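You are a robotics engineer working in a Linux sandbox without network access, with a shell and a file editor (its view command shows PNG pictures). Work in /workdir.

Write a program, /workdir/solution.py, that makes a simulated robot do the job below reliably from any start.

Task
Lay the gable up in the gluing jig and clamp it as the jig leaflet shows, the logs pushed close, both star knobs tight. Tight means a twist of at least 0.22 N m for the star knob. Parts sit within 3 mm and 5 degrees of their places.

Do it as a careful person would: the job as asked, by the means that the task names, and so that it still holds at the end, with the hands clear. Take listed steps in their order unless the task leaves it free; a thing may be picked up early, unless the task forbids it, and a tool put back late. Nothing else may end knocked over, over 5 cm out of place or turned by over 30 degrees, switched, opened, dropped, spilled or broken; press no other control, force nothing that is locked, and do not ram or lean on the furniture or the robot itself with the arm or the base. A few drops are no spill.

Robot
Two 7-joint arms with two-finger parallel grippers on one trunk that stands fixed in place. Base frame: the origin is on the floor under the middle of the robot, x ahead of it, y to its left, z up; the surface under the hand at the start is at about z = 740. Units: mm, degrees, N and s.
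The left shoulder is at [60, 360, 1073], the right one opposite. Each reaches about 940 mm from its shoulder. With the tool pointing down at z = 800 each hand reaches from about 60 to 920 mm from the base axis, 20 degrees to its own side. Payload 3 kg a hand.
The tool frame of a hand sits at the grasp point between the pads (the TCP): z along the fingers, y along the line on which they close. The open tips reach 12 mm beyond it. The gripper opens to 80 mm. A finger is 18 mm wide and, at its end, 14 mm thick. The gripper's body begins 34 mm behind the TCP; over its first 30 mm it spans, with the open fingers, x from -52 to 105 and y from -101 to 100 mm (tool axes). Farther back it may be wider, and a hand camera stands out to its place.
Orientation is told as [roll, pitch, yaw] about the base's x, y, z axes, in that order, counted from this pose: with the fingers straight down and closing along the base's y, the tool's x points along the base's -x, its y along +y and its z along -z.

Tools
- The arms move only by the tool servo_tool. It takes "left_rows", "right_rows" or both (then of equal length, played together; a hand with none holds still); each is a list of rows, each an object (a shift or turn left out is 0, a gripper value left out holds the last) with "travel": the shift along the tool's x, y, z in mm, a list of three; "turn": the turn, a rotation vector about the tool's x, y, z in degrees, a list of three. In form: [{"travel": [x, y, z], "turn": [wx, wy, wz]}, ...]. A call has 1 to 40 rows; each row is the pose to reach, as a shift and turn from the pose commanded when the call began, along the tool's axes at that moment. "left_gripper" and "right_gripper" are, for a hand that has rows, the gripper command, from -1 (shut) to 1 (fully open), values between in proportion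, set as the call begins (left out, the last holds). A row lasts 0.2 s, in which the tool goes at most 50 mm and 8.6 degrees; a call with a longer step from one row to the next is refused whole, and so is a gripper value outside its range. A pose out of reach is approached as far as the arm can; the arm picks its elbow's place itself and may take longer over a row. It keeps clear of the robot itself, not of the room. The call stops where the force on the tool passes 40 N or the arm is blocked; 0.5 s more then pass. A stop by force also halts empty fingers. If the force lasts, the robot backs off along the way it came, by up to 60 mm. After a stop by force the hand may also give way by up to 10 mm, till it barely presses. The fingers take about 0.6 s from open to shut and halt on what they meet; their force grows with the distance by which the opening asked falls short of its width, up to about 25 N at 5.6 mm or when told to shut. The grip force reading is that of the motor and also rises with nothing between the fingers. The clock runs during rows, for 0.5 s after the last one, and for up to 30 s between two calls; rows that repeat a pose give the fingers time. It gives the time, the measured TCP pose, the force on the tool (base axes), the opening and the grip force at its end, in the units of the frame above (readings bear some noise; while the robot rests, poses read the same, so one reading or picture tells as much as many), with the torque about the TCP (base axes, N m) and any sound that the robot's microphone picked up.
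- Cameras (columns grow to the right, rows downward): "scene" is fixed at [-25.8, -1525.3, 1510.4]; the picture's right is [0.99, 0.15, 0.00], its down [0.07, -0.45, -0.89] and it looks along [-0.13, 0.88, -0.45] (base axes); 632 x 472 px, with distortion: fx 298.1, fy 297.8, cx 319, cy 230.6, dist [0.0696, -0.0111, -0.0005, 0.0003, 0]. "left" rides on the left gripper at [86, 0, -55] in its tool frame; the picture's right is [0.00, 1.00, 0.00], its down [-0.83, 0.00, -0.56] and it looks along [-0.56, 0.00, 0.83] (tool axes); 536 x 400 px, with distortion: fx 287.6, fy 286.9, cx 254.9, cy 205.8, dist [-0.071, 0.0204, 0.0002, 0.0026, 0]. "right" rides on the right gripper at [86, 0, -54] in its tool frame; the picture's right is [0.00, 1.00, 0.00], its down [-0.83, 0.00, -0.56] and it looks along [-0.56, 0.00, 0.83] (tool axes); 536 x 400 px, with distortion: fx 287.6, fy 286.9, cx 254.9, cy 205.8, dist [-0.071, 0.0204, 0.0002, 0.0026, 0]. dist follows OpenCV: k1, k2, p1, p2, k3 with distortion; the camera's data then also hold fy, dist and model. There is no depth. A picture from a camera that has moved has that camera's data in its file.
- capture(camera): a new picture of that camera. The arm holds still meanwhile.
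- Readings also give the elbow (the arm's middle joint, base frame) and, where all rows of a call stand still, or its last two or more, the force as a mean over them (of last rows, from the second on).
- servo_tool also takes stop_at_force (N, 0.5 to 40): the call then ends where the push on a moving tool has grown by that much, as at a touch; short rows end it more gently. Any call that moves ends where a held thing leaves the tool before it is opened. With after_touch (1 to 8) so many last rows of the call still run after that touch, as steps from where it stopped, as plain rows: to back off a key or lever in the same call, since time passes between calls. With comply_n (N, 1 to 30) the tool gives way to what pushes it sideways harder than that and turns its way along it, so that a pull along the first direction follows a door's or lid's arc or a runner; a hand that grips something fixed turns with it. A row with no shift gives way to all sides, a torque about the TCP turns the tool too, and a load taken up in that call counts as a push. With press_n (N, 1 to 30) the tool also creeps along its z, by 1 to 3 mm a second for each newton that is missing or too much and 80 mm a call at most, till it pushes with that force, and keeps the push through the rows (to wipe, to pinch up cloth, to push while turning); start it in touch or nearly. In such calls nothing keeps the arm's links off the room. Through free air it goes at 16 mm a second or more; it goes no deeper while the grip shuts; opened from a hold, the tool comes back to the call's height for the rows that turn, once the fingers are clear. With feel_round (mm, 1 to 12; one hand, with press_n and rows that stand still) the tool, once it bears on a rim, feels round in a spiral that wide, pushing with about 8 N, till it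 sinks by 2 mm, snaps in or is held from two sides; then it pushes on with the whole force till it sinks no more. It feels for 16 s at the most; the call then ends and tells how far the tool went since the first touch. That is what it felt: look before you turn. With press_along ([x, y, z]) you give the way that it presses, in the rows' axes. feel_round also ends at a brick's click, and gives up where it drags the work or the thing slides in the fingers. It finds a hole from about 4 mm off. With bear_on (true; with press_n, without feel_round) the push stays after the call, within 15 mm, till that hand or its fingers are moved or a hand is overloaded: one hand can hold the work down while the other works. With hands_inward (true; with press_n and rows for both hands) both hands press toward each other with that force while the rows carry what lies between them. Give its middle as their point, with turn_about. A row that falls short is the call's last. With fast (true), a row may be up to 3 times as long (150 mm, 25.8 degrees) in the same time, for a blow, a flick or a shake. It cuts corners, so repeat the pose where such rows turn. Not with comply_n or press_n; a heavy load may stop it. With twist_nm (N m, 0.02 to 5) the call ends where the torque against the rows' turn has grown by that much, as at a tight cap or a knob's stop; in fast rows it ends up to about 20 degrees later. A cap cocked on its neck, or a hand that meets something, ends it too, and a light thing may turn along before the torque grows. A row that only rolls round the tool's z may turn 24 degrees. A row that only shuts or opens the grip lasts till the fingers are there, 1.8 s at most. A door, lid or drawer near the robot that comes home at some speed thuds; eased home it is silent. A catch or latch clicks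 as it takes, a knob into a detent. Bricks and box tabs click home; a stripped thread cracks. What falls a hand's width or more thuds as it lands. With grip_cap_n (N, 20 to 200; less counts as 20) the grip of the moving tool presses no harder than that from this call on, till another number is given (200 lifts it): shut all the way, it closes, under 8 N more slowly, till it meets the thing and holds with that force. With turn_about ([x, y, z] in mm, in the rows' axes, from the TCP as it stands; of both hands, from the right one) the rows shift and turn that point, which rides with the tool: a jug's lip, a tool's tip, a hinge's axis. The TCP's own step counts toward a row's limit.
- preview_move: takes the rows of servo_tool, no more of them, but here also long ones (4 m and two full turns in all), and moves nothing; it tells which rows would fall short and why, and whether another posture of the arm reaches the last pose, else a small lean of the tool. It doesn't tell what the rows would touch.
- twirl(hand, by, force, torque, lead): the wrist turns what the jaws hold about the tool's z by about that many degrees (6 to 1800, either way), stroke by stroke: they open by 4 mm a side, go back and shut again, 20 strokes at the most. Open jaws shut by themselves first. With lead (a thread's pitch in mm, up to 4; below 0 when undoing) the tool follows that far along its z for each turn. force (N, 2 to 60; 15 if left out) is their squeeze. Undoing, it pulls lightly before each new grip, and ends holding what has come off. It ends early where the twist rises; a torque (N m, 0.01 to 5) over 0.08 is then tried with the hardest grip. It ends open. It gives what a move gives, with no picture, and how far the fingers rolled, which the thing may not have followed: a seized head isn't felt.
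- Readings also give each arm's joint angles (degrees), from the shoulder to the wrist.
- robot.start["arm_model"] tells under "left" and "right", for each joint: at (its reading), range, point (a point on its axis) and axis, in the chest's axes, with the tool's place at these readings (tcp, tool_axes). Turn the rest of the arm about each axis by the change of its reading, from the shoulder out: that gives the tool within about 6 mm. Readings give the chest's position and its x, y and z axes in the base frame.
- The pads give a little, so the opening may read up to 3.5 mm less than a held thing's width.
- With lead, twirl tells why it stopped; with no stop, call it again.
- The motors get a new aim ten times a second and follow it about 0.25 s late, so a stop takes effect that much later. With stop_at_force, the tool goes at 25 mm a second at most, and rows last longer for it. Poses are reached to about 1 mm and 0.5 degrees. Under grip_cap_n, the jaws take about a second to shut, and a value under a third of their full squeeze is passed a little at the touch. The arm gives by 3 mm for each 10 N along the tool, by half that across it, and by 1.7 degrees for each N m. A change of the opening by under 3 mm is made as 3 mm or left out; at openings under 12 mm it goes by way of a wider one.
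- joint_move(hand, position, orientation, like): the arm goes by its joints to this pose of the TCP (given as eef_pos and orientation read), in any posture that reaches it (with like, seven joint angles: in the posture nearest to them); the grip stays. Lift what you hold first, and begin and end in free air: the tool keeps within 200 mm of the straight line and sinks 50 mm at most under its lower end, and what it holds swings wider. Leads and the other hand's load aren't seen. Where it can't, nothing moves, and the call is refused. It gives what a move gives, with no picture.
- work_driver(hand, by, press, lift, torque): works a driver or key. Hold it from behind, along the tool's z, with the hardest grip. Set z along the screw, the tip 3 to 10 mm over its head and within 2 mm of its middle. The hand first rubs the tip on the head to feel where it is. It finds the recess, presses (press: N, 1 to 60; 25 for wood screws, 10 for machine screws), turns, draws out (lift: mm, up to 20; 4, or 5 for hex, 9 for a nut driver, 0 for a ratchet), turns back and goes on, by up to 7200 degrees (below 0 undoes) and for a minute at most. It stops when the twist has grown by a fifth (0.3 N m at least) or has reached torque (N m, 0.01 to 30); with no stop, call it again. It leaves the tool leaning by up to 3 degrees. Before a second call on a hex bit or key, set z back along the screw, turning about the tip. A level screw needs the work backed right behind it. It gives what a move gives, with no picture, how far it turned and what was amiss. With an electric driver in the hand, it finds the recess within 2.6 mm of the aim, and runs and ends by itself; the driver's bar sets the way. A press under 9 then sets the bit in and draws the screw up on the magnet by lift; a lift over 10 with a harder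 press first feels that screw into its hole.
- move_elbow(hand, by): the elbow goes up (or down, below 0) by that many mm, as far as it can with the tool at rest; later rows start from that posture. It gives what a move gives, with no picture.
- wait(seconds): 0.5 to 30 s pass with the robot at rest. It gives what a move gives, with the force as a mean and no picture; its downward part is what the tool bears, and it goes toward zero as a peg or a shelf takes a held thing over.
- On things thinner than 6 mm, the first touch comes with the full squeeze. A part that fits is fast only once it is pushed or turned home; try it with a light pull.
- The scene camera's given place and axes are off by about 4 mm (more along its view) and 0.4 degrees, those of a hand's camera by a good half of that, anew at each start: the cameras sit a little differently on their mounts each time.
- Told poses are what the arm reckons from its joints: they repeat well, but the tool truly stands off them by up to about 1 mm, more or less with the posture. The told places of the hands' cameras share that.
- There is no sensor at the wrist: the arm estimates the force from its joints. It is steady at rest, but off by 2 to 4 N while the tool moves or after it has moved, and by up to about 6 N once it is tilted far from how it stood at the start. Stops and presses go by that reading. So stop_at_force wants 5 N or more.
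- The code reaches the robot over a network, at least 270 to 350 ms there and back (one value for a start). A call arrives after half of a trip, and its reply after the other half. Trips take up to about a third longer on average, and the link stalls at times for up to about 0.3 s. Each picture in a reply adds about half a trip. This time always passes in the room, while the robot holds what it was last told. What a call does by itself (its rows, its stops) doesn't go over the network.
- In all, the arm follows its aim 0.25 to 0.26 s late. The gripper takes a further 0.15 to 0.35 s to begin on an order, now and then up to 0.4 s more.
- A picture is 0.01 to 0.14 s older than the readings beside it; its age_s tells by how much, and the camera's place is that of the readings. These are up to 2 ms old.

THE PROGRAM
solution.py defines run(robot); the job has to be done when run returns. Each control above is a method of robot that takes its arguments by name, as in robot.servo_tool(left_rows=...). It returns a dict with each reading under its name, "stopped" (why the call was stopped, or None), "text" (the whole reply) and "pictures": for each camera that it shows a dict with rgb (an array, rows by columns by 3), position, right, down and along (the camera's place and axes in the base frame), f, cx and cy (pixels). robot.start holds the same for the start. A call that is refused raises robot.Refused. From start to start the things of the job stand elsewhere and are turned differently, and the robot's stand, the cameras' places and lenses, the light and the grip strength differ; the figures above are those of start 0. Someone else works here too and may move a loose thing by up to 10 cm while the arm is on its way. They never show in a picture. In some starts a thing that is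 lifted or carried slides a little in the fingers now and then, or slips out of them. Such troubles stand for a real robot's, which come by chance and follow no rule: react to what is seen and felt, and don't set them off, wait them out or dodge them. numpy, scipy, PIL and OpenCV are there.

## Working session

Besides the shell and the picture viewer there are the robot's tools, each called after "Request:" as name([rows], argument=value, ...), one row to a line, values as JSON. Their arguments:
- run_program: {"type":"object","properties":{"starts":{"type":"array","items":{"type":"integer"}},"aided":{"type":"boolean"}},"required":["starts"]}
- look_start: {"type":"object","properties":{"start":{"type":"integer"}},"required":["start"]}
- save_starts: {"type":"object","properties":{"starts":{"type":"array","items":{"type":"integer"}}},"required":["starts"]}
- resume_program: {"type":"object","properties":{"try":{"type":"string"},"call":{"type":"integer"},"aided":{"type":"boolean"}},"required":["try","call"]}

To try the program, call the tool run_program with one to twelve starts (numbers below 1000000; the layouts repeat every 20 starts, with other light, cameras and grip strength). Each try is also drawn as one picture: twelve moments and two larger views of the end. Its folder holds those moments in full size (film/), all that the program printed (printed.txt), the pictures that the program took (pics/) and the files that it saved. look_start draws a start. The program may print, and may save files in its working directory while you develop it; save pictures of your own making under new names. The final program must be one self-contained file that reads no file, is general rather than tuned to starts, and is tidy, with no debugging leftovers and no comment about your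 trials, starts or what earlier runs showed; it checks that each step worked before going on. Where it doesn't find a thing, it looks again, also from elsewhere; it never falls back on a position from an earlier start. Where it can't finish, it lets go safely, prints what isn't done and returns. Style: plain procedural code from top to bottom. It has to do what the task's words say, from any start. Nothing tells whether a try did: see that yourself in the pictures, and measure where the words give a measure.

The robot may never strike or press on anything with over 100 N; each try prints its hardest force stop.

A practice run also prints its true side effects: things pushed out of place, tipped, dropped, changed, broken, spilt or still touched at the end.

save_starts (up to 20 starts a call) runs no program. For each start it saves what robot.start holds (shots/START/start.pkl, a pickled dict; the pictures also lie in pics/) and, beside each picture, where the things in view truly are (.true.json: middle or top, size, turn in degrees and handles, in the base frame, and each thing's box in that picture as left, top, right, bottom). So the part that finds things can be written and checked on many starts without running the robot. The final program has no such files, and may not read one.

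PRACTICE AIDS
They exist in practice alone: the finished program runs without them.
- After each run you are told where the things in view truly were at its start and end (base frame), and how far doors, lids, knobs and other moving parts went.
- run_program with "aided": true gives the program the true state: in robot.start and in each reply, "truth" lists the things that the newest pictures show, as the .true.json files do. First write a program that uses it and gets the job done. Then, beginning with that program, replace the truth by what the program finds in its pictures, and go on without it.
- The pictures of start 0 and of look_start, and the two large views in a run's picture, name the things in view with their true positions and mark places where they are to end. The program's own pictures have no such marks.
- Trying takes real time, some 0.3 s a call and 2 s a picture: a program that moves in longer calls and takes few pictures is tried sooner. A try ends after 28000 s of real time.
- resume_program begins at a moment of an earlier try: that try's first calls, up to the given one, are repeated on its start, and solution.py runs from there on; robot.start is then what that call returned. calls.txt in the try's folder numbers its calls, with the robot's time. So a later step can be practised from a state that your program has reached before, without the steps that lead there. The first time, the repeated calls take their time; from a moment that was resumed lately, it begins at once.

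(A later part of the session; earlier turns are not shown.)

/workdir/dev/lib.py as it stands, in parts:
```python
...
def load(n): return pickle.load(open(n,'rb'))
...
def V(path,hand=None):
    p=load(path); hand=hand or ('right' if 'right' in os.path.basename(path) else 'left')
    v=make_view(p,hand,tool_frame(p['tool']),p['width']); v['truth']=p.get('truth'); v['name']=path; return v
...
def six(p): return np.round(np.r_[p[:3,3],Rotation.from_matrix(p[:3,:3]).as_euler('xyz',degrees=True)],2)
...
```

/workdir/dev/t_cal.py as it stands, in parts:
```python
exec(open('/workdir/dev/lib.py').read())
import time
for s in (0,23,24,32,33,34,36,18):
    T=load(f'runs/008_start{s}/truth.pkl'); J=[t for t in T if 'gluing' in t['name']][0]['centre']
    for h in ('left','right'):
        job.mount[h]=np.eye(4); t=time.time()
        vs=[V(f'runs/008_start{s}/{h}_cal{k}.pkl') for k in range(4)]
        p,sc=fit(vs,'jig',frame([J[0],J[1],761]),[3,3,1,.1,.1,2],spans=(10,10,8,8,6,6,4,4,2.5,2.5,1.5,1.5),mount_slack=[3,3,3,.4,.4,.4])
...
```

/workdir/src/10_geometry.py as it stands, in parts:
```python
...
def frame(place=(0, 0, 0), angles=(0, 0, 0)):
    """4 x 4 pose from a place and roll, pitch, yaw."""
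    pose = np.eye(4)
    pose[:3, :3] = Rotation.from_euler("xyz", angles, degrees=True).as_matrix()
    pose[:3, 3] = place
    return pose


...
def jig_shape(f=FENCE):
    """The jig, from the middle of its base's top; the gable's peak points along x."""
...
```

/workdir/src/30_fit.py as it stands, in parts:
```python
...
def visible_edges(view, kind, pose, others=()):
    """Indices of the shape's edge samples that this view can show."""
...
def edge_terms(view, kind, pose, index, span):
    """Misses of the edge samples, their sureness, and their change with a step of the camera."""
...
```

View /workdir/pics/a.png

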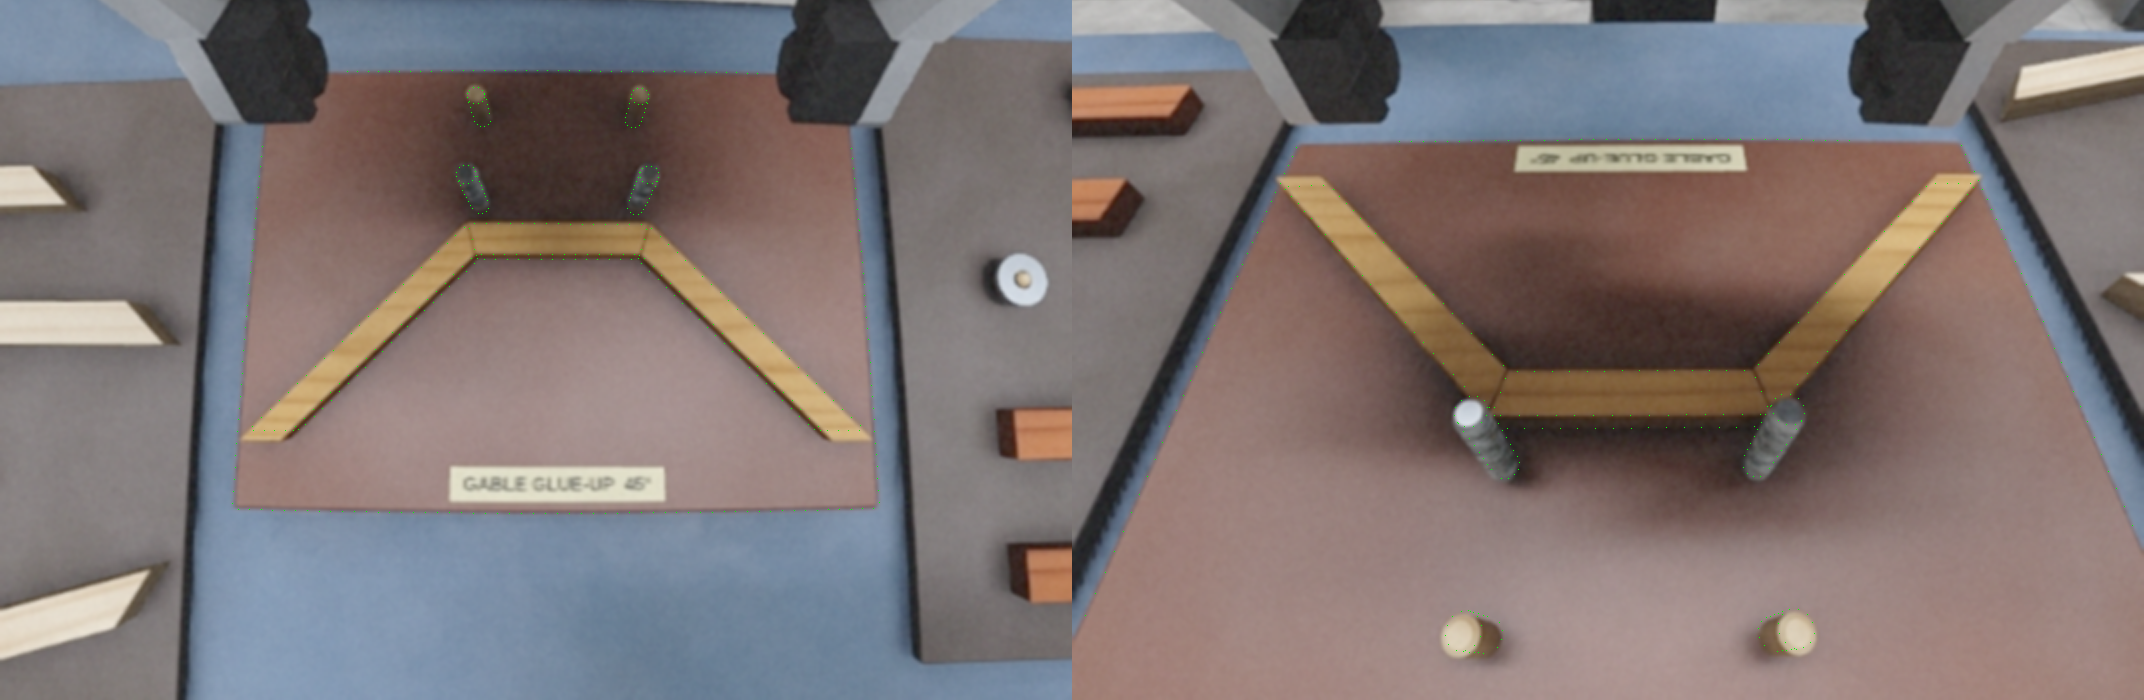

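```bash
cd /workdir; cat > dev/t_shape.py <<'EOF'
exec(open('/workdir/dev/lib.py').read())
def solve_shape(kind,build,x,data,fixed=(),its=4):
    x=np.array(x,float); n=len(x)
    for it in range(its):
        SHAPES[kind]=build(x); P=SHAPES[kind]['points']
        D=[]
        for k in range(n):
            d=np.zeros(n); d[k]=1e-4; D.append((build(x+d)['points']-P)/1e-4)
        D=np.array(D); H=np.diag([1e6 if k in fixed else .1 for k in range(n)]); g=np.zeros(n); scs=[]
        for d in data:
            vs,p,m,slack=d; job.mount[vs[0]['hand']]=m
            p,sc=fit(vs,kind,p,slack,spans=(2.5,2,1.5,1.5)); d[1]=p; scs.append(sc)
            A=[];W=[];R=[]
            for v in vs:
                idx=visible_edges(v,kind,p)
                if len(idx)<8: continue
                miss,sure,local,pull,tc=edge_terms(v,kind,p,idx,2.5)
                A.append(np.c_[np.einsum('ni,kni->nk',pull@tc[:3,:3],D[:,idx]),pull@tc[:3,:3],np.radians(np.cross(local-tc[:3,3],pull))@tc[:3,:3]]); W.append(sure/(1+(miss/.8)**2)**2); R.append(miss)
            A=np.vstack(A);W=np.hstack(W);R=np.hstack(R); M=A.T@(A*W[:,None]); b=A.T@(W*R); M[n:,n:]+=np.diag(1/np.array(slack)**2)*1e-2
            K=M[:n,n:]@np.linalg.inv(M[n:,n:]); H+=M[:n,:n]-K@M[n:,:n]; g+=b[:n]-K@b[n:]
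        x+=1.3*np.linalg.solve(H,g); print(kind,np.round(x,2),round(np.mean(scs),3))
    SHAPES[kind]=build(x); return x
STARTS=(0,23,24,32,33,34,36,18)
def calib(s,h):
    T=load(f'runs/008_start{s}/truth.pkl'); J=[t for t in T if 'gluing' in t['name']][0]['centre']
    job.mount[h]=np.eye(4); vs=[V(f'runs/008_start{s}/{h}_cal{k}.pkl') for k in range(4)]
    p,sc=fit(vs,'jig',frame([J[0],J[1],761]),[3,3,1,.1,.1,2],spans=(10,10,8,8,6,6,4,4,2.5,2.5,1.5,1.5),mount_slack=[2,2,5,.4,.4,.4])
    return T,J,vs,p,sc
if __name__=='__main__':
    data=[]
    for s in STARTS:
        for h in ('left','right'):
            T,J,vs,p,sc=calib(s,h); data+=[[[v],p,job.mount[h],[3]*6] for v in vs]
    def build(x):
        global STUD_X,PIN_X,POST_Y
        STUD_X,PIN_X,POST_Y=x[14:]; return jig_shape(x[:14])
    solve_shape('jig',build,list(FENCE)+[33,75,35],data,fixed=(12,13),its=7)
    for s in STARTS:
        for h in ('left','right'):
            T,J,vs,p,sc=calib(s,h); print(s,h,six(p)-[J[0],J[1],761,0,0,0],round(sc,2),six(job.mount[h]),np.round([six(fit([v],'jig',p,[2,2,.01,.01,.01,.01],spans=(2,2,1.5,1.5))[0])[:2]-six(p)[:2] for v in vs],1).ravel())
EOF
python3 dev/t_shape.py
```

```text
jig [  8.99  35.21  22.66  39.03 -65.59 110.08 127.93   9.79   3.85  22.92   3.79  40.73 100.   138.    33.77  76.19  35.13] 0.665
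jig [  9.05  35.19  22.69  39.42 -65.48 110.   127.67   9.75   4.01  22.56   3.84  40.39 100.   138.    34.03  76.65  35.21] 0.72
jig [  9.03  35.23  22.65  39.53 -65.42 109.93 127.58   9.75   4.05  22.5    3.92  40.13 100.   138.    34.18  76.72  35.24] 0.736
jig [  9.02  35.26  22.64  39.58 -65.39 109.88 127.54   9.74   4.06  22.48   3.98  39.92 100.   138.    34.28  76.73  35.24] 0.741
jig [  9.01  35.29  22.63  39.6  -65.36 109.85 127.51   9.73   4.06  22.48   4.02  39.82 100.   138.    34.33  76.73  35.24] 0.743
jig [  9.    35.3   22.62  39.61 -65.35 109.84 127.5    9.73   4.06  22.48   4.04  39.77 100.   138.    34.36  76.73  35.23] 0.744
jig [  9.    35.32  22.62  39.62 -65.35 109.83 127.49   9.73   4.06  22.49   4.05  39.75 100.   138.    34.36  76.73  35.23] 0.744
0 left [-0.55  1.02  0.38  0.11  0.16  0.34] 0.68 [-1.14  0.27 -2.54 -0.12  0.05 -0.23] [-0.  -0.   0.   0.1 -0.1 -0.2  0.1 -0. ]
0 right [-0.39  0.87 -0.14  0.03  0.09  0.1 ] 0.72 [-0.39 -0.97  4.19 -0.05 -0.18 -0.06] [ 0.   0.  -0.  -0.1 -0.   0.1  0.1  0. ]
23 left [ 0.25  0.51  1.    0.04  0.02 -0.16] 0.71 [ 0.6   1.01 -6.52 -0.17 -0.26  0.2 ] [-0.   0.   0.   0.  -0.  -0.1  0.1 -0. ]
23 right [ 1.07  0.16  0.48  0.17 -0.04 -0.21] 0.78 [-1.    1.45  4.2   0.22 -0.19  0.16] [-0.   0.  -0.  -0.   0.   0.1  0.  -0. ]
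24 left [ 0.22  0.28  1.08 -0.04  0.02  0.03] 0.74 [-0.53 -0.46 -4.14 -0.06 -0.12 -0.08] [-0.  -0.  -0.  -0.   0.   0.  -0.1  0. ]
24 right [-0.09 -0.05  0.28 -0.03  0.09 -0.37] 0.75 [ 2.06 -1.02 -2.55 -0.11 -0.14  0.29] [ 0.   0.   0.2 -0.1 -0.2 -0.1  0.   0.1]
32 left [-0.35 -0.52  0.79  0.04 -0.11 -0.09] 0.71 [ 2.25 -2.16 -0.85  0.01 -0.04  0.18] [ 0.   0.  -0.2  0.   0.3 -0.7  0.   0.1]
32 right [ 0.26  0.1   0.09 -0.   -0.   -0.03] 0.71 [-1.39 -0.7  -5.11  0.18  0.29  0.01] [ 0.  -0.   0.  -0.1 -0.1  0.1  0.1  0. ]
33 left [ 0.17  0.39  0.34 -0.05  0.03  0.06] 0.75 [-2.09 -1.21 -0.18  0.14 -0.03 -0.03] [ 0.   0.   0.   0.  -0.1 -0.   0.  -0. ]
33 right [-0.03  0.12  0.36 -0.06 -0.01  0.37] 0.74 [-1.01 -2.46 -1.99  0.01  0.29  0.03] [ 0.  -0.  -0.1 -0.1  0.   0.3  0.  -0.1]
34 left [-0.05 -0.42  1.1  -0.05  0.06 -0.03] 0.72 [-0.69  0.82 -0.73 -0.19 -0.    0.03] [-0.   0.  -0.   0.   0.  -0.1  0.   0. ]
34 right [0.32 0.72 0.64 0.06 0.01 0.06] 0.74 [-1.35  1.47  5.11 -0.14  0.19  0.19] [-0.   0.  -0.1 -0.   0.   0.1  0.  -0. ]
36 left [ 0.36  0.36  0.4  -0.01  0.05  0.28] 0.71 [ 1.26 -1.94 -2.   -0.13  0.06 -0.07] [ 0.   0.   0.1  0.1 -0.1 -0.   0.  -0. ]
36 right [ 0.25  0.32 -0.16 -0.02 -0.01  0.12] 0.75 [-1.28 -1.05 -1.01 -0.15  0.03 -0.22] [ 0.  -0.   0.   0.  -0.  -0.1  0.   0. ]
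18 left [-0.15 -0.6   0.36 -0.08  0.01  0.13] 0.73 [-1.76  0.05 -4.33 -0.25  0.1   0.03] [ 0.  -0.  -0.  -0.   0.1  0.  -0.1  0. ]
18 right [ 0.17  0.07 -0.2  -0.02  0.01  0.15] 0.72 [-0.77  0.45 -1.45 -0.    0.04 -0.1 ] [ 0.   0.  -0.   0.1  0.1 -0.1 -0.1 -0. ]
```

```bash
cd /workdir && ls && for f in src/*.py; do echo "=== $f"; cat $f; done
```

```text
dev
pics
runs
shots
solution.py
src
start0
truth_all.txt
=== src/00_head.py
"""Lay the gable up in the gluing jig and clamp it as the leaflet shows.

The left hand lays the four logs and pushes them home. The right hand puts on the heel
spacers, the clamping bars, the washers and the star knobs, and tightens the knobs.
Everything is located by fitting its known edges to the hand cameras' pictures.
Lengths are in mm, angles in degrees, forces in N.
"""
from types import SimpleNamespace

import cv2
import numpy as np
from scipy.spatial import ConvexHull
from scipy.spatial.transform import Rotation

TABLE_Z = 740.0
BOARD_HEIGHT = 9.0
JIG_HEIGHT = 21.0
LOG_WIDTH = 19.5
STUD_X, PIN_X, POST_Y = 33.0, 75.0, 35.0
FENCE = (8.5, 35.3, 22.0, 38.5, -66.0, 110.0, 128.0, 10.0, 3.9, 23.0, 3.8, 41.0, 100.0, 138.0)
FINGERS_DOWN = np.diag([-1.0, 1.0, -1.0, 1.0])
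=== src/10_geometry.py
# ---------------------------------------------------------------- geometry

def wrap(angle):
    return (angle + 180.0) % 360.0 - 180.0


def frame(place=(0, 0, 0), angles=(0, 0, 0)):
    """4 x 4 pose from a place and roll, pitch, yaw."""
    pose = np.eye(4)
    pose[:3, :3] = Rotation.from_euler("xyz", angles, degrees=True).as_matrix()
    pose[:3, 3] = place
    return pose


def stepped(step):
    """4 x 4 pose from a shift and a rotation vector."""
    pose = np.eye(4)
    pose[:3, :3] = cv2.Rodrigues(np.radians(step[3:6]))[0]
    pose[:3, 3] = step[:3]
    return pose


def inverse(pose):
    return np.linalg.inv(pose)


def apply(pose, points):
    return np.asarray(points, float) @ pose[:3, :3].T + pose[:3, 3]


def yaw_of(pose):
    return np.degrees(np.arctan2(pose[1, 0], pose[0, 0]))


def tilt_of(pose):
    return np.degrees(np.arccos(np.clip(pose[2, 2], -1, 1)))


def tool_frame(aim):
    """Pose of the tool for an aim [x, y, z, roll, pitch, yaw]."""
    return frame(aim[:3], aim[3:]) @ FINGERS_DOWN


def aim_of(tool, near_yaw):
    """The aim for a tool pose, with the yaw counted on from near_yaw."""
    angles = Rotation.from_matrix((tool @ FINGERS_DOWN)[:3, :3]).as_euler("xyz", degrees=True)
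    angles[2] = near_yaw + wrap(angles[2] - near_yaw)
    return np.r_[tool[:3, 3], angles]


def circle(radius, x=0.0, y=0.0, lobes=0.0, count=24):
    angle = np.arange(count) * 2 * np.pi / count
    radii = radius + lobes * np.cos(6 * angle)
    return np.c_[x + radii * np.cos(angle), y + radii * np.sin(angle)]


def rectangle(x0, x1, y0, y1):
    return np.array([[x0, y0], [x1, y0], [x1, y1], [x0, y1]], float)


def extruded(outline, z0, z1):
    return np.array([[x, y, z] for x, y in outline for z in (z0, z1)])


def convex(corners):
    """The planes round some corners: inside, all of planes @ [x, y, z, 1] are negative."""
    return np.unique(np.round(ConvexHull(corners).equations, 5), axis=0)


def make_shape(prisms, holes=(), spacing=4.0):
    """A body of prisms (anticlockwise outline, foot, top) with holes through it.

    Its edges are sampled as rows of place, direction and the normals of the two faces
    that meet there."""
    rows = []
    for index, (outline, z0, z1) in enumerate(list(prisms) + [(o[::-1], a, b) for o, a, b in holes]):
        is_hole, is_round = index >= len(prisms), len(outline) > 8
        sides = np.roll(outline, -1, axis=0) - outline
        lengths = np.linalg.norm(sides, axis=1)
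        along = np.c_[sides / lengths[:, None], np.zeros(len(sides))]
        outward = np.cross(along, [0, 0, 1])
        owner = 0 if is_hole else index
        for k, corner in enumerate(outline):
            count = max(1, int(round(lengths[k] / spacing)))
            for share in (np.arange(count) + 0.5) / count:
                for z, up in ((z0, -1), (z1, 1)):
                    wall = [0, 0, up] if is_hole else outward[k]
                    rows.append(np.r_[corner + share * sides[k], z, along[k], wall, 0, 0, up, 0, owner])
            count = 0 if is_hole else int(round((z1 - z0) / spacing))
            for z in z0 + (np.arange(count) + 0.5) * (z1 - z0) / max(count, 1):
                rows.append(np.r_[corner, z, 0, 0, 1, outward[k], outward[k - 1], is_round, owner])
    rows = np.array(rows)
    corners = [extruded(*prism) for prism in prisms]
    return {"points": rows[:, 0:3], "tangents": rows[:, 3:6], "face_a": rows[:, 6:9],
            "face_b": rows[:, 9:12], "smooth": rows[:, 12] > 0, "owner": rows[:, 13],
            "solids": [convex(c) for c in corners], "corners": np.vstack(corners),
            "outline": prisms[0][0], "holes": [hole[0] for hole in holes], "top": prisms[0][2]}


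def log_shape(length):
    """A mitred log lies along x; its short side faces +y."""
    long, short, half = length / 2, length / 2 - LOG_WIDTH, LOG_WIDTH / 2
    outline = np.array([[-long, -half], [long, -half], [short, half], [-short, half]])
    return make_shape([(outline, -7, 7)], spacing=5.0)


def jig_shape(f=FENCE):
    """The jig, from the middle of its base's top; the gable's peak points along x."""
    inner_x, inner_y, outer_x, outer_y, end_x, end_inner, end_outer, top, pin_r, pin_top, stud_r, stud_top, hx, hy = f
    wing = np.array([[inner_x, inner_y], [outer_x, outer_y], [end_x, end_outer], [end_x, end_inner]])
    head = np.array([[inner_x, -inner_y], [outer_x, -outer_y], [outer_x, outer_y], [inner_x, inner_y]])
    prisms = [(rectangle(-hx, hx, -hy, hy), -21, 0), (head, 0, top), (wing, 0, top),
              ((wing * [1, -1])[::-1], 0, top)]
    for y in (-POST_Y, POST_Y):
        prisms += [(circle(pin_r, PIN_X, y, count=12), 0, pin_top), (circle(stud_r, STUD_X, y, count=12), 0, stud_top)]
    return make_shape(prisms, spacing=5.0)


def solids_of(kind, pose):
    back = inverse(pose)
    return [planes @ back for planes in SHAPES[kind]["solids"]]


def finger_corners(opening, margin=0.0):
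    """Corners of the four convex pieces that make the two fingers, in the tool frame."""
    pieces = []
    for side in (-1, 1):
        for levels in (((12.0 + margin, 0, 14.5, 9), (-5.5 - margin, 0, 16, 9)),
                       ((-5.5, 7, 16, 9.5), (-22, 13, 27, 11), (-36, 13, 27, 11))):
            pieces.append(np.array([[x * (half + margin), side * (opening / 2 + y), z]
                                    for z, inner, outer, half in levels for x in (-1, 1)
                                    for y in (inner - margin, outer + margin)]))
    return pieces
=== src/20_shapes.py
SHAPES = {
    "jig": jig_shape(),
    "board": make_shape([(rectangle(-150, 150, -145, 145), -BOARD_HEIGHT, 0)], spacing=10.0),
    "peak log": log_shape(109), "upper log": log_shape(148),
    "lower log": log_shape(187), "eaves log": log_shape(226),
    "spacer": make_shape([(circle(13, count=32), -7, 7)], [(circle(4.2, count=16), -7, 7)], 3.0),
    "bar": make_shape([(rectangle(-82, 82, -11, 11), -6, 6)],
                      [(circle(4.6, x, count=16), -6, 6) for x in (26, 68)], 5.0),
    "washer": make_shape([(circle(12, count=32), -1.5, 1.5)], [(circle(4.2, count=16), -1.5, 1.5)], 3.0),
    "knob": make_shape([(circle(16.5, lobes=1.5, count=48), -1.5, 10.5), (circle(8), -10.5, -1.5)],
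                       [(circle(5, count=20), -10.5, 10.5)], 3.0),
}
=== src/30_fit.py
# ---------------------------------------------------------------- fitting shapes to pictures

def make_view(picture, hand, tool, opening):
    """A picture with all that is needed to compare shapes with it."""
    camera = np.eye(4)
    camera[:3, :3] = Rotation.from_matrix(np.array([picture[k] for k in ("right", "down", "along")]).T).as_matrix()
    camera[:3, 3] = picture["position"]
    raw = np.asarray(picture["rgb"], np.float32)
    image = cv2.GaussianBlur(raw, (0, 0), 0.8)
    slope = np.abs(cv2.Sobel(image, cv2.CV_32F, 1, 1, ksize=3)).mean(axis=2)
    back = inverse(tool)
    return {"hand": hand, "camera": camera, "tool": tool, "image": image,
            "noise": 0.15 + 0.25 * float(np.median(slope)),
            "lens": (picture["f"], picture.get("fy", picture["f"]), picture["cx"], picture["cy"],
                     *picture.get("dist", (0, 0, 0, 0, 0))),
            "fingers": [convex(piece) @ back for piece in finger_corners(opening, 1.0)]}


def camera_of(view):
    """The camera's true pose: the told one, corrected for how it sits on its mount."""
    return view["camera"] @ job.mount[view["hand"]]


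def pixels(view, local):
    """Picture coordinates of points given in the camera's frame."""
    fx, fy, cx, cy, k1, k2, p1, p2, k3 = view["lens"]
    depth = np.maximum(local[..., 2], 1.0)
    x, y = np.clip(local[..., 0] / depth, -1.5, 1.5), np.clip(local[..., 1] / depth, -1.5, 1.5)
    r = x * x + y * y
    gain = 1 + r * (k1 + r * (k2 + r * k3))
    return np.stack([fx * (x * gain + 2 * p1 * x * y + p2 * (r + 2 * x * x)) + cx,
                     fy * (y * gain + p1 * (r + 2 * y * y) + 2 * p2 * x * y) + cy], axis=-1)


def project(view, points):
    return pixels(view, apply(inverse(camera_of(view)), points))


def in_picture(view, at, margin=3):
    height, width = view["image"].shape[:2]
    return np.all((at > margin) & (at < [width - 1 - margin, height - 1 - margin]), axis=-1)


def sample(image, at):
    at = at.astype(np.float32)
    return cv2.remap(image, at[..., 0], at[..., 1], cv2.INTER_LINEAR, borderMode=cv2.BORDER_REPLICATE)


def hidden_by(planes, points, eye):
    """Which points have the convex solid between them and the eye."""
    near = points @ planes[:, :3].T + planes[:, 3]
    far = planes[:, :3] @ eye + planes[:, 3]
    crossing = near / np.where(np.abs(near - far) < 1e-9, 1e-9, near - far)
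    enters = np.where(near > 0, np.where(far < near, crossing, 9.0), 0.0).max(axis=1)
    leaves = np.where((near <= 0) & (far > 0), crossing, 1.0).min(axis=1)
    return leaves - enters > 0.004


def visible_edges(view, kind, pose, others=()):
    """Indices of the shape's edge samples that this view can show."""
    shape = SHAPES[kind]
    eye = camera_of(view)[:3, 3]
    local_eye = apply(inverse(pose), eye)
    sight = local_eye - shape["points"]
    sight /= np.linalg.norm(sight, axis=1)[:, None]
    a, b = (shape["face_a"] * sight).sum(axis=1), (shape["face_b"] * sight).sum(axis=1)
    shown = np.where(shape["smooth"], a * b < 0, (a > 0.1) | (b > 0.1))
    points = apply(pose, shape["points"])
    index = np.flatnonzero(shown & in_picture(view, project(view, points)))
    if len(shape["solids"]) > 1:
        for owner, planes in enumerate(shape["solids"]):
            index = index[(shape["owner"][index] == owner) | ~hidden_by(planes, shape["points"][index], local_eye)]
    for planes in list(others) + view["fingers"]:
        index = index[~hidden_by(planes, points[index], eye)]
    return index


def find_edges(view, at, normal, span):
    """How far along each normal the picture has its edge, and how sure that is (0 to 1)."""
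    offsets = np.arange(-np.ceil(span) - 3, np.ceil(span) + 4)
    line = at[:, None] + offsets[None, :, None] * normal[:, None]
    tangent = (normal[:, ::-1] * [1, -1])[:, None]
    left, middle, right = (sample(view["image"], line + shift * tangent) for shift in (-1.3, 0, 1.3))
    profile = (left + middle + right) / 3
    slope = np.linalg.norm(profile[:, 2:] - profile[:, :-2], axis=2) / 2
    askew = np.linalg.norm(right - left, axis=2)[:, 1:-1] / 2.6
    before, peak, after = slope[:, 1:-3], slope[:, 2:-2], slope[:, 3:-1]
    floor = np.minimum(slope[:, :-4], slope[:, 4:])
    clear = np.maximum(peak - floor, 0) / (view["noise"] + 0.01 * profile[:, 3:-3].mean(axis=2))
    sure = (peak >= before) * (peak > after) * clear ** 2 / (clear ** 2 + 4) * np.exp(-4 * (askew[:, 2:-2] / (peak + 1e-6)) ** 2)
    where = offsets[3:-3] + 0.5 * (before - after) / np.minimum(before - 2 * peak + after, -1e-6)
    best = np.argmax(sure * np.log(2 + clear) * np.exp(-np.minimum((where / span) ** 2, 50)), axis=1)
    rows = np.arange(len(at))
    return np.clip(where[rows, best], -span - 1, span + 1), sure[rows, best]


def edge_terms(view, kind, pose, index, span):
    """Misses of the edge samples, their sureness, and their change with a step of the camera."""
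    shape = SHAPES[kind]
    to_camera = inverse(camera_of(view)) @ pose
    local = apply(to_camera, shape["points"][index])
    moved = pixels(view, local + 0.1 * np.r_[np.zeros((1, 3)), np.eye(3)][:, None])
    change = np.moveaxis(moved[1:] - moved[0], 0, 2) * 10
    tangent = np.einsum("nij,nj->ni", change, shape["tangents"][index] @ to_camera[:3, :3].T)
    normal = tangent[:, ::-1] * [1, -1] / (np.linalg.norm(tangent, axis=1)[:, None] + 1e-9)
    miss, sure = find_edges(view, moved[0], normal, span)
    pull = np.einsum("ni,nij->nj", normal, change)
    return miss, sure, local, pull, to_camera


def fit(views, kind, start, slack, others=(), spans=(6, 6, 4, 4, 2.5, 2.5, 1.5), axes=None, mount_slack=None):
    """Fit a shape's pose to the views, and return it with the share of its edges that are seen.

    slack is how far the pose may plausibly be from start, along and about the given axes
    (the base's if none). With mount_slack the camera's seat on its mount is fitted as well."""
    hand = views[0]["hand"]
    pivot = np.eye(4) if axes is None else axes.copy()
    pivot[:3, 3] = start[:3, 3]
    prior = 1 / np.r_[slack, np.full(6, 1e-6) if mount_slack is None else mount_slack] ** 2
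    total, pose, mount = np.zeros(12), start, job.mount[hand]
    for count, span in enumerate(spans):
        if count % 2 == 0:
            shown = [visible_edges(view, kind, pose, others) for view in views]
        matrix, vector = np.diag(prior), -prior * total
        support, samples = 0.0, 0
        for view, index in zip(views, shown):
            if len(index) < 8:
                continue
            miss, sure, local, pull, to_camera = edge_terms(view, kind, pose, index, span)
            turn = camera_of(view)[:3, :3].T @ pivot[:3, :3]
            lever = np.radians(np.cross(local - to_camera[:3, 3], pull))
            rows = np.c_[pull @ turn, lever @ turn, -pull, -np.radians(np.cross(local, pull))]
            weight = sure / (1 + (2.5 * miss / span) ** 2) ** 2
            matrix += rows.T @ (rows * weight[:, None])
            vector += rows.T @ (weight * miss)
            support += (sure * np.exp(-0.5 * (miss / 0.9) ** 2)).sum()
            samples += len(index)
        total += np.linalg.solve(matrix, vector)
        pose = pivot @ stepped(total[:6]) @ inverse(pivot) @ start
        if mount_slack is not None:
            job.mount[hand] = mount @ stepped(total[6:])
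    return pose, support / max(samples, 40)
```

```bash
cd /workdir && cat dev/lib.py dev/t_shape.py dev/mot.py; cat runs/008_start0/solution.py | tail -90
```

```text
import glob,pickle,sys,os
import numpy as np, cv2
for _f in sorted(glob.glob('/workdir/src/[0-8]*.py')):
    exec(compile(open(_f).read(),_f,'exec'))
if 'job' not in globals(): job=SimpleNamespace()
job.mount={'left':np.eye(4),'right':np.eye(4)}
def load(n): return pickle.load(open(n,'rb'))
def save(n,im): cv2.imwrite(n,np.ascontiguousarray(np.asarray(im)[:,:,::-1]))
def gam(im,g=0.6): return (255*(np.clip(im,0,255)/255.)**g).astype(np.uint8)
def V(path,hand=None):
    p=load(path); hand=hand or ('right' if 'right' in os.path.basename(path) else 'left')
    v=make_view(p,hand,tool_frame(p['tool']),p['width']); v['truth']=p.get('truth'); v['name']=path; return v
def draw(view,items,scale=2,crop=None,others=(),g=0.6):
    im=cv2.resize(gam(view['image'],g),None,fx=scale,fy=scale,interpolation=cv2.INTER_CUBIC)
    for kind,pose in items:
        idx=visible_edges(view,kind,pose,others)
        for u in project(view,apply(pose,SHAPES[kind]['points'][idx])):
            u=(u+.5)*scale-.5; cv2.circle(im,(int(round(u[0])),int(round(u[1]))),0 if scale<3 else 1,(0,255,0),-1)
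    if crop:
        u=(project(view,items[0][1][:3,3])+.5)*scale-.5; im=cv2.getRectSubPix(im,crop,(float(round(u[0])),float(round(u[1]))))
    return im[::-1,::-1].copy()
def six(p): return np.round(np.r_[p[:3,3],Rotation.from_matrix(p[:3,:3]).as_euler('xyz',degrees=True)],2)
np.set_printoptions(suppress=True,linewidth=200)
exec(open('/workdir/dev/lib.py').read())
def solve_shape(kind,build,x,data,fixed=(),its=4):
    x=np.array(x,float); n=len(x)
    for it in range(its):
        SHAPES[kind]=build(x); P=SHAPES[kind]['points']
        D=[]
        for k in range(n):
            d=np.zeros(n); d[k]=1e-4; D.append((build(x+d)['points']-P)/1e-4)
        D=np.array(D); H=np.diag([1e6 if k in fixed else .1 for k in range(n)]); g=np.zeros(n); scs=[]
        for d in data:
            vs,p,m,slack=d; job.mount[vs[0]['hand']]=m
            p,sc=fit(vs,kind,p,slack,spans=(2.5,2,1.5,1.5)); d[1]=p; scs.append(sc)
            A=[];W=[];R=[]
            for v in vs:
                idx=visible_edges(v,kind,p)
                if len(idx)<8: continue
                miss,sure,local,pull,tc=edge_terms(v,kind,p,idx,2.5)
                A.append(np.c_[np.einsum('ni,kni->nk',pull@tc[:3,:3],D[:,idx]),pull@tc[:3,:3],np.radians(np.cross(local-tc[:3,3],pull))@tc[:3,:3]]); W.append(sure/(1+(miss/.8)**2)**2); R.append(miss)
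            A=np.vstack(A);W=np.hstack(W);R=np.hstack(R); M=A.T@(A*W[:,None]); b=A.T@(W*R); M[n:,n:]+=np.diag(1/np.array(slack)**2)*1e-2
            K=M[:n,n:]@np.linalg.inv(M[n:,n:]); H+=M[:n,:n]-K@M[n:,:n]; g+=b[:n]-K@b[n:]
        x+=1.3*np.linalg.solve(H,g); print(kind,np.round(x,2),round(np.mean(scs),3))
    SHAPES[kind]=build(x); return x
STARTS=(0,23,24,32,33,34,36,18)
def calib(s,h):
    T=load(f'runs/008_start{s}/truth.pkl'); J=[t for t in T if 'gluing' in t['name']][0]['centre']
    job.mount[h]=np.eye(4); vs=[V(f'runs/008_start{s}/{h}_cal{k}.pkl') for k in range(4)]
    p,sc=fit(vs,'jig',frame([J[0],J[1],761]),[3,3,1,.1,.1,2],spans=(10,10,8,8,6,6,4,4,2.5,2.5,1.5,1.5),mount_slack=[2,2,5,.4,.4,.4])
    return T,J,vs,p,sc
if __name__=='__main__':
    data=[]
    for s in STARTS:
        for h in ('left','right'):
            T,J,vs,p,sc=calib(s,h); data+=[[[v],p,job.mount[h],[3]*6] for v in vs]
    def build(x):
        global STUD_X,PIN_X,POST_Y
        STUD_X,PIN_X,POST_Y=x[14:]; return jig_shape(x[:14])
    solve_shape('jig',build,list(FENCE)+[33,75,35],data,fixed=(12,13),its=7)
    for s in STARTS:
        for h in ('left','right'):
            T,J,vs,p,sc=calib(s,h); print(s,h,six(p)-[J[0],J[1],761,0,0,0],round(sc,2),six(job.mount[h]),np.round([six(fit([v],'jig',p,[2,2,.01,.01,.01,.01],spans=(2,2,1.5,1.5))[0])[:2]-six(p)[:2] for v in vs],1).ravel())
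import numpy as np, cv2, pickle
from scipy.spatial.transform import Rotation as Rot
DOWN = np.diag([-1.0, 1.0, -1.0])
S = {}
def rot(a):
    return Rot.from_euler('xyz',a,degrees=True).as_matrix()@DOWN
def wrap(a): return (a+180)%360-180
def told(h):
    r=S['r']; p=np.r_[r[h+'_eef_pos'],r[h+'_orientation']].astype(float)
    q=r[h+'_joint angles']; near=(q[6]-q[0]-q[2])*(1 if h=='left' else -1)
    p[5]=near+wrap(p[5]-near); return p
def begin(robot):
    S['robot']=robot; S['r']=robot.start
    for h in ('left','right'): S[h]=told(h)
def say(*a): print('%.0f'%S['r']['t'],*[np.round(x,1).tolist() if isinstance(x,np.ndarray) else x for x in a])
def st(h,tag=''):
    r=S['r']; say(tag,told(h),'F',r[h+'_contact_force'],'M',r[h+'_moment'],'w',r[h+'_gripper_width'],r[h+'_gripper_force'],(r['stopped'] or '')[:150])
def play(h,poses,opening=None,**kw):
    p0=S[h]; R0=rot(p0[3:])
    rows=[{'travel':(R0.T@(p[:3]-p0[:3])).tolist(),'turn':Rot.from_matrix(R0.T@rot(p[3:])).as_rotvec(degrees=True).tolist()} for p in poses]
    if opening is not None: kw[h+'_gripper']=float(np.clip(opening/40-1,-1,1))
    r=S['r']=S['robot'].servo_tool(**{h+'_rows':rows},**kw)
    err=told(h)-poses[-1]
    if r['stopped'] or np.abs(err).max()>2.5 or 'press_n' in kw or 'comply_n' in kw: S[h]=told(h)
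    else: S[h]=poses[-1]+0.2*err
    return r
def glide(h,*goals,step=45,**kw):
    poses=[]; a=S[h]
    for g in goals:
        g=np.array(g,float); d=g-a
        n=max(np.linalg.norm(d[:3])/step,np.linalg.norm(d[3:])/8.0); n=int(np.ceil(n))+1
        w=np.ones(n); w[[0,-1]]=0.5 if n>1 else 1
        poses+=[a+d*s for s in np.cumsum(w)/w.sum()]; a=g
    for i in range(0,len(poses),40):
        r=play(h,poses[i:i+40],**kw)
        if r['stopped']: st(h,'STOP'); break
    return r
def creep(h,g,force=6,step=2,**kw):
    g=np.array(g,float); d=g-S[h]; n=int(np.clip(np.ceil(np.linalg.norm(d[:3])/step),1,40))
    return play(h,[S[h]+d*(k+1)/n for k in range(n)],stop_at_force=force,**kw)
def jaws(h,w,**kw): return play(h,[S[h]],opening=w,**kw)
def snap(h,name):
    r=S['robot'].capture(camera=h); p=dict(r['pictures'][h]); p['tool']=told(h); p['truth']=r.get('truth'); p['width']=S['r'][h+'_gripper_width']
    pickle.dump(p,open(name+'.pkl','wb')); return p
def things(name):
    return [t for t in S['r']['truth'] if t['name'].startswith(name)]
def show(p,name):
    say(name,[(t['centre'],t['yaw'],t['tilt']) for t in p['truth'] if name in t['name']])
import numpy as np, cv2, pickle
from scipy.spatial.transform import Rotation as Rot
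DOWN = np.diag([-1.0, 1.0, -1.0])
S = {}
def rot(a):
    return Rot.from_euler('xyz',a,degrees=True).as_matrix()@DOWN
def wrap(a): return (a+180)%360-180
def told(h):
    r=S['r']; p=np.r_[r[h+'_eef_pos'],r[h+'_orientation']].astype(float)
    q=r[h+'_joint angles']; near=(q[6]-q[0]-q[2])*(1 if h=='left' else -1)
    p[5]=near+wrap(p[5]-near); return p
def begin(robot):
    S['robot']=robot; S['r']=robot.start
    for h in ('left','right'): S[h]=told(h)
def say(*a): print('%.0f'%S['r']['t'],*[np.round(x,1).tolist() if isinstance(x,np.ndarray) else x for x in a])
def st(h,tag=''):
    r=S['r']; say(tag,told(h),'F',r[h+'_contact_force'],'M',r[h+'_moment'],'w',r[h+'_gripper_width'],r[h+'_gripper_force'],(r['stopped'] or '')[:150])
def play(h,poses,opening=None,**kw):
    p0=S[h]; R0=rot(p0[3:])
    rows=[{'travel':(R0.T@(p[:3]-p0[:3])).tolist(),'turn':Rot.from_matrix(R0.T@rot(p[3:])).as_rotvec(degrees=True).tolist()} for p in poses]
    if opening is not None: kw[h+'_gripper']=float(np.clip(opening/40-1,-1,1))
    r=S['r']=S['robot'].servo_tool(**{h+'_rows':rows},**kw)
    err=told(h)-poses[-1]
    if r['stopped'] or np.abs(err).max()>2.5 or 'press_n' in kw or 'comply_n' in kw: S[h]=told(h)
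    else: S[h]=poses[-1]+0.2*err
    return r
def glide(h,*goals,step=45,**kw):
    poses=[]; a=S[h]
    for g in goals:
        g=np.array(g,float); d=g-a
        n=max(np.linalg.norm(d[:3])/step,np.linalg.norm(d[3:])/8.0); n=int(np.ceil(n))+1
        w=np.ones(n); w[[0,-1]]=0.5 if n>1 else 1
        poses+=[a+d*s for s in np.cumsum(w)/w.sum()]; a=g
    for i in range(0,len(poses),40):
        r=play(h,poses[i:i+40],**kw)
        if r['stopped']: st(h,'STOP'); break
    return r
def creep(h,g,force=6,step=2,**kw):
    g=np.array(g,float); d=g-S[h]; n=int(np.clip(np.ceil(np.linalg.norm(d[:3])/step),1,40))
    return play(h,[S[h]+d*(k+1)/n for k in range(n)],stop_at_force=force,**kw)
def jaws(h,w,**kw): return play(h,[S[h]],opening=w,**kw)
def snap(h,name):
    r=S['robot'].capture(camera=h); p=dict(r['pictures'][h]); p['tool']=told(h); p['truth']=r.get('truth'); p['width']=S['r'][h+'_gripper_width']
    pickle.dump(p,open(name+'.pkl','wb')); return p
def things(name):
    return [t for t in S['r']['truth'] if t['name'].startswith(name)]
def show(p,name):
    say(name,[(t['centre'],t['yaw'],t['tilt']) for t in p['truth'] if name in t['name']])
def reach(h,p):
    z=rot(p[3:])[:,2]; v=np.array(p[:3])-207*z-[60,360 if h=='left' else -360,1073]; a=v@z
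    return np.hypot(a,np.linalg.norm(v-a*z)-88)
def camat(c,pitch,yaw):
    return np.r_[np.array(c)-rot([0,pitch,yaw])@[86,0,-55],0,pitch,yaw]
def run(robot):
    begin(robot)
    T=[t for t in robot.start['truth'] if 'size' in t]
    jx,jy,_=[t for t in T if t['name']=='gluing jig'][0]['centre']
    glide('right',[400,-450,1050,0,0,0])
    for h,s in (('left',1),('right',-1)):
        if s>0:
            glide(h,[540,120,1060,0,15,0]); snap(h,'over')
        glide(h,[jx+10,jy,930,0,25,0]); snap(h,h+'_cal0')
        for k in range(3):
            glide(h,[jx,jy,870,0,0,-90*s*k]); snap(h,h+f'_cal{k+1}')
        glide(h,[jx,jy+s*100,930,0,0,0])
        for k,(dx,dy,pit) in enumerate(((-150,240,20),(0,240,10),(0,410,10),(-150,410,20))):
            glide(h,camat([jx+dx,jy+s*dy,1000],pit,0)); p=snap(h,h+f'_sur{k}')
            for t in p['truth']:
                if 'size' in t and not any(u['name']==t['name'] and np.abs(np.subtract(u['centre'],t['centre'])).max()<3 for u in T): T.append(t)
        parts=[t for t in T if (('log' in t['name']) if s>0 else t['name'].split()[-1] in ('spacer','bar','washer','knob'))]
        for k,t in enumerate(parts):
            x,y,z=t['centre']; a=0; kind=t['name'].split()[-1]
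            if kind=='log': a=(t['yaw']+180)%180-180
            if kind=='bar':
                x+=26*np.cos(np.radians(t['yaw'])); y+=26*np.sin(np.radians(t['yaw'])); a=t['yaw']%180
            if kind!='log':
                g=np.r_[x,y,z+95,0,0,a]; g[:3]+=rot(g[3:])@[-45,40*s,0]
                while reach(h,g)>705 or g[0]>jx+150: g[0]-=5
                glide(h,g,opening=80); snap(h,f'{h}_{k}_{kind}_A')
            g=np.r_[x,y,z+55,0,0,a]
            while reach(h,g)>705: g[4]-=3
            glide(h,g+[0,0,25,0,0,0],g,opening=45); snap(h,f'{h}_{k}_{kind}_B')
            glide(h,g+[0,0,40,0,0,0])
        glide(h,[400,450*s,1050,0,0,0])
    pickle.dump(T,open('truth.pkl','wb'))
```

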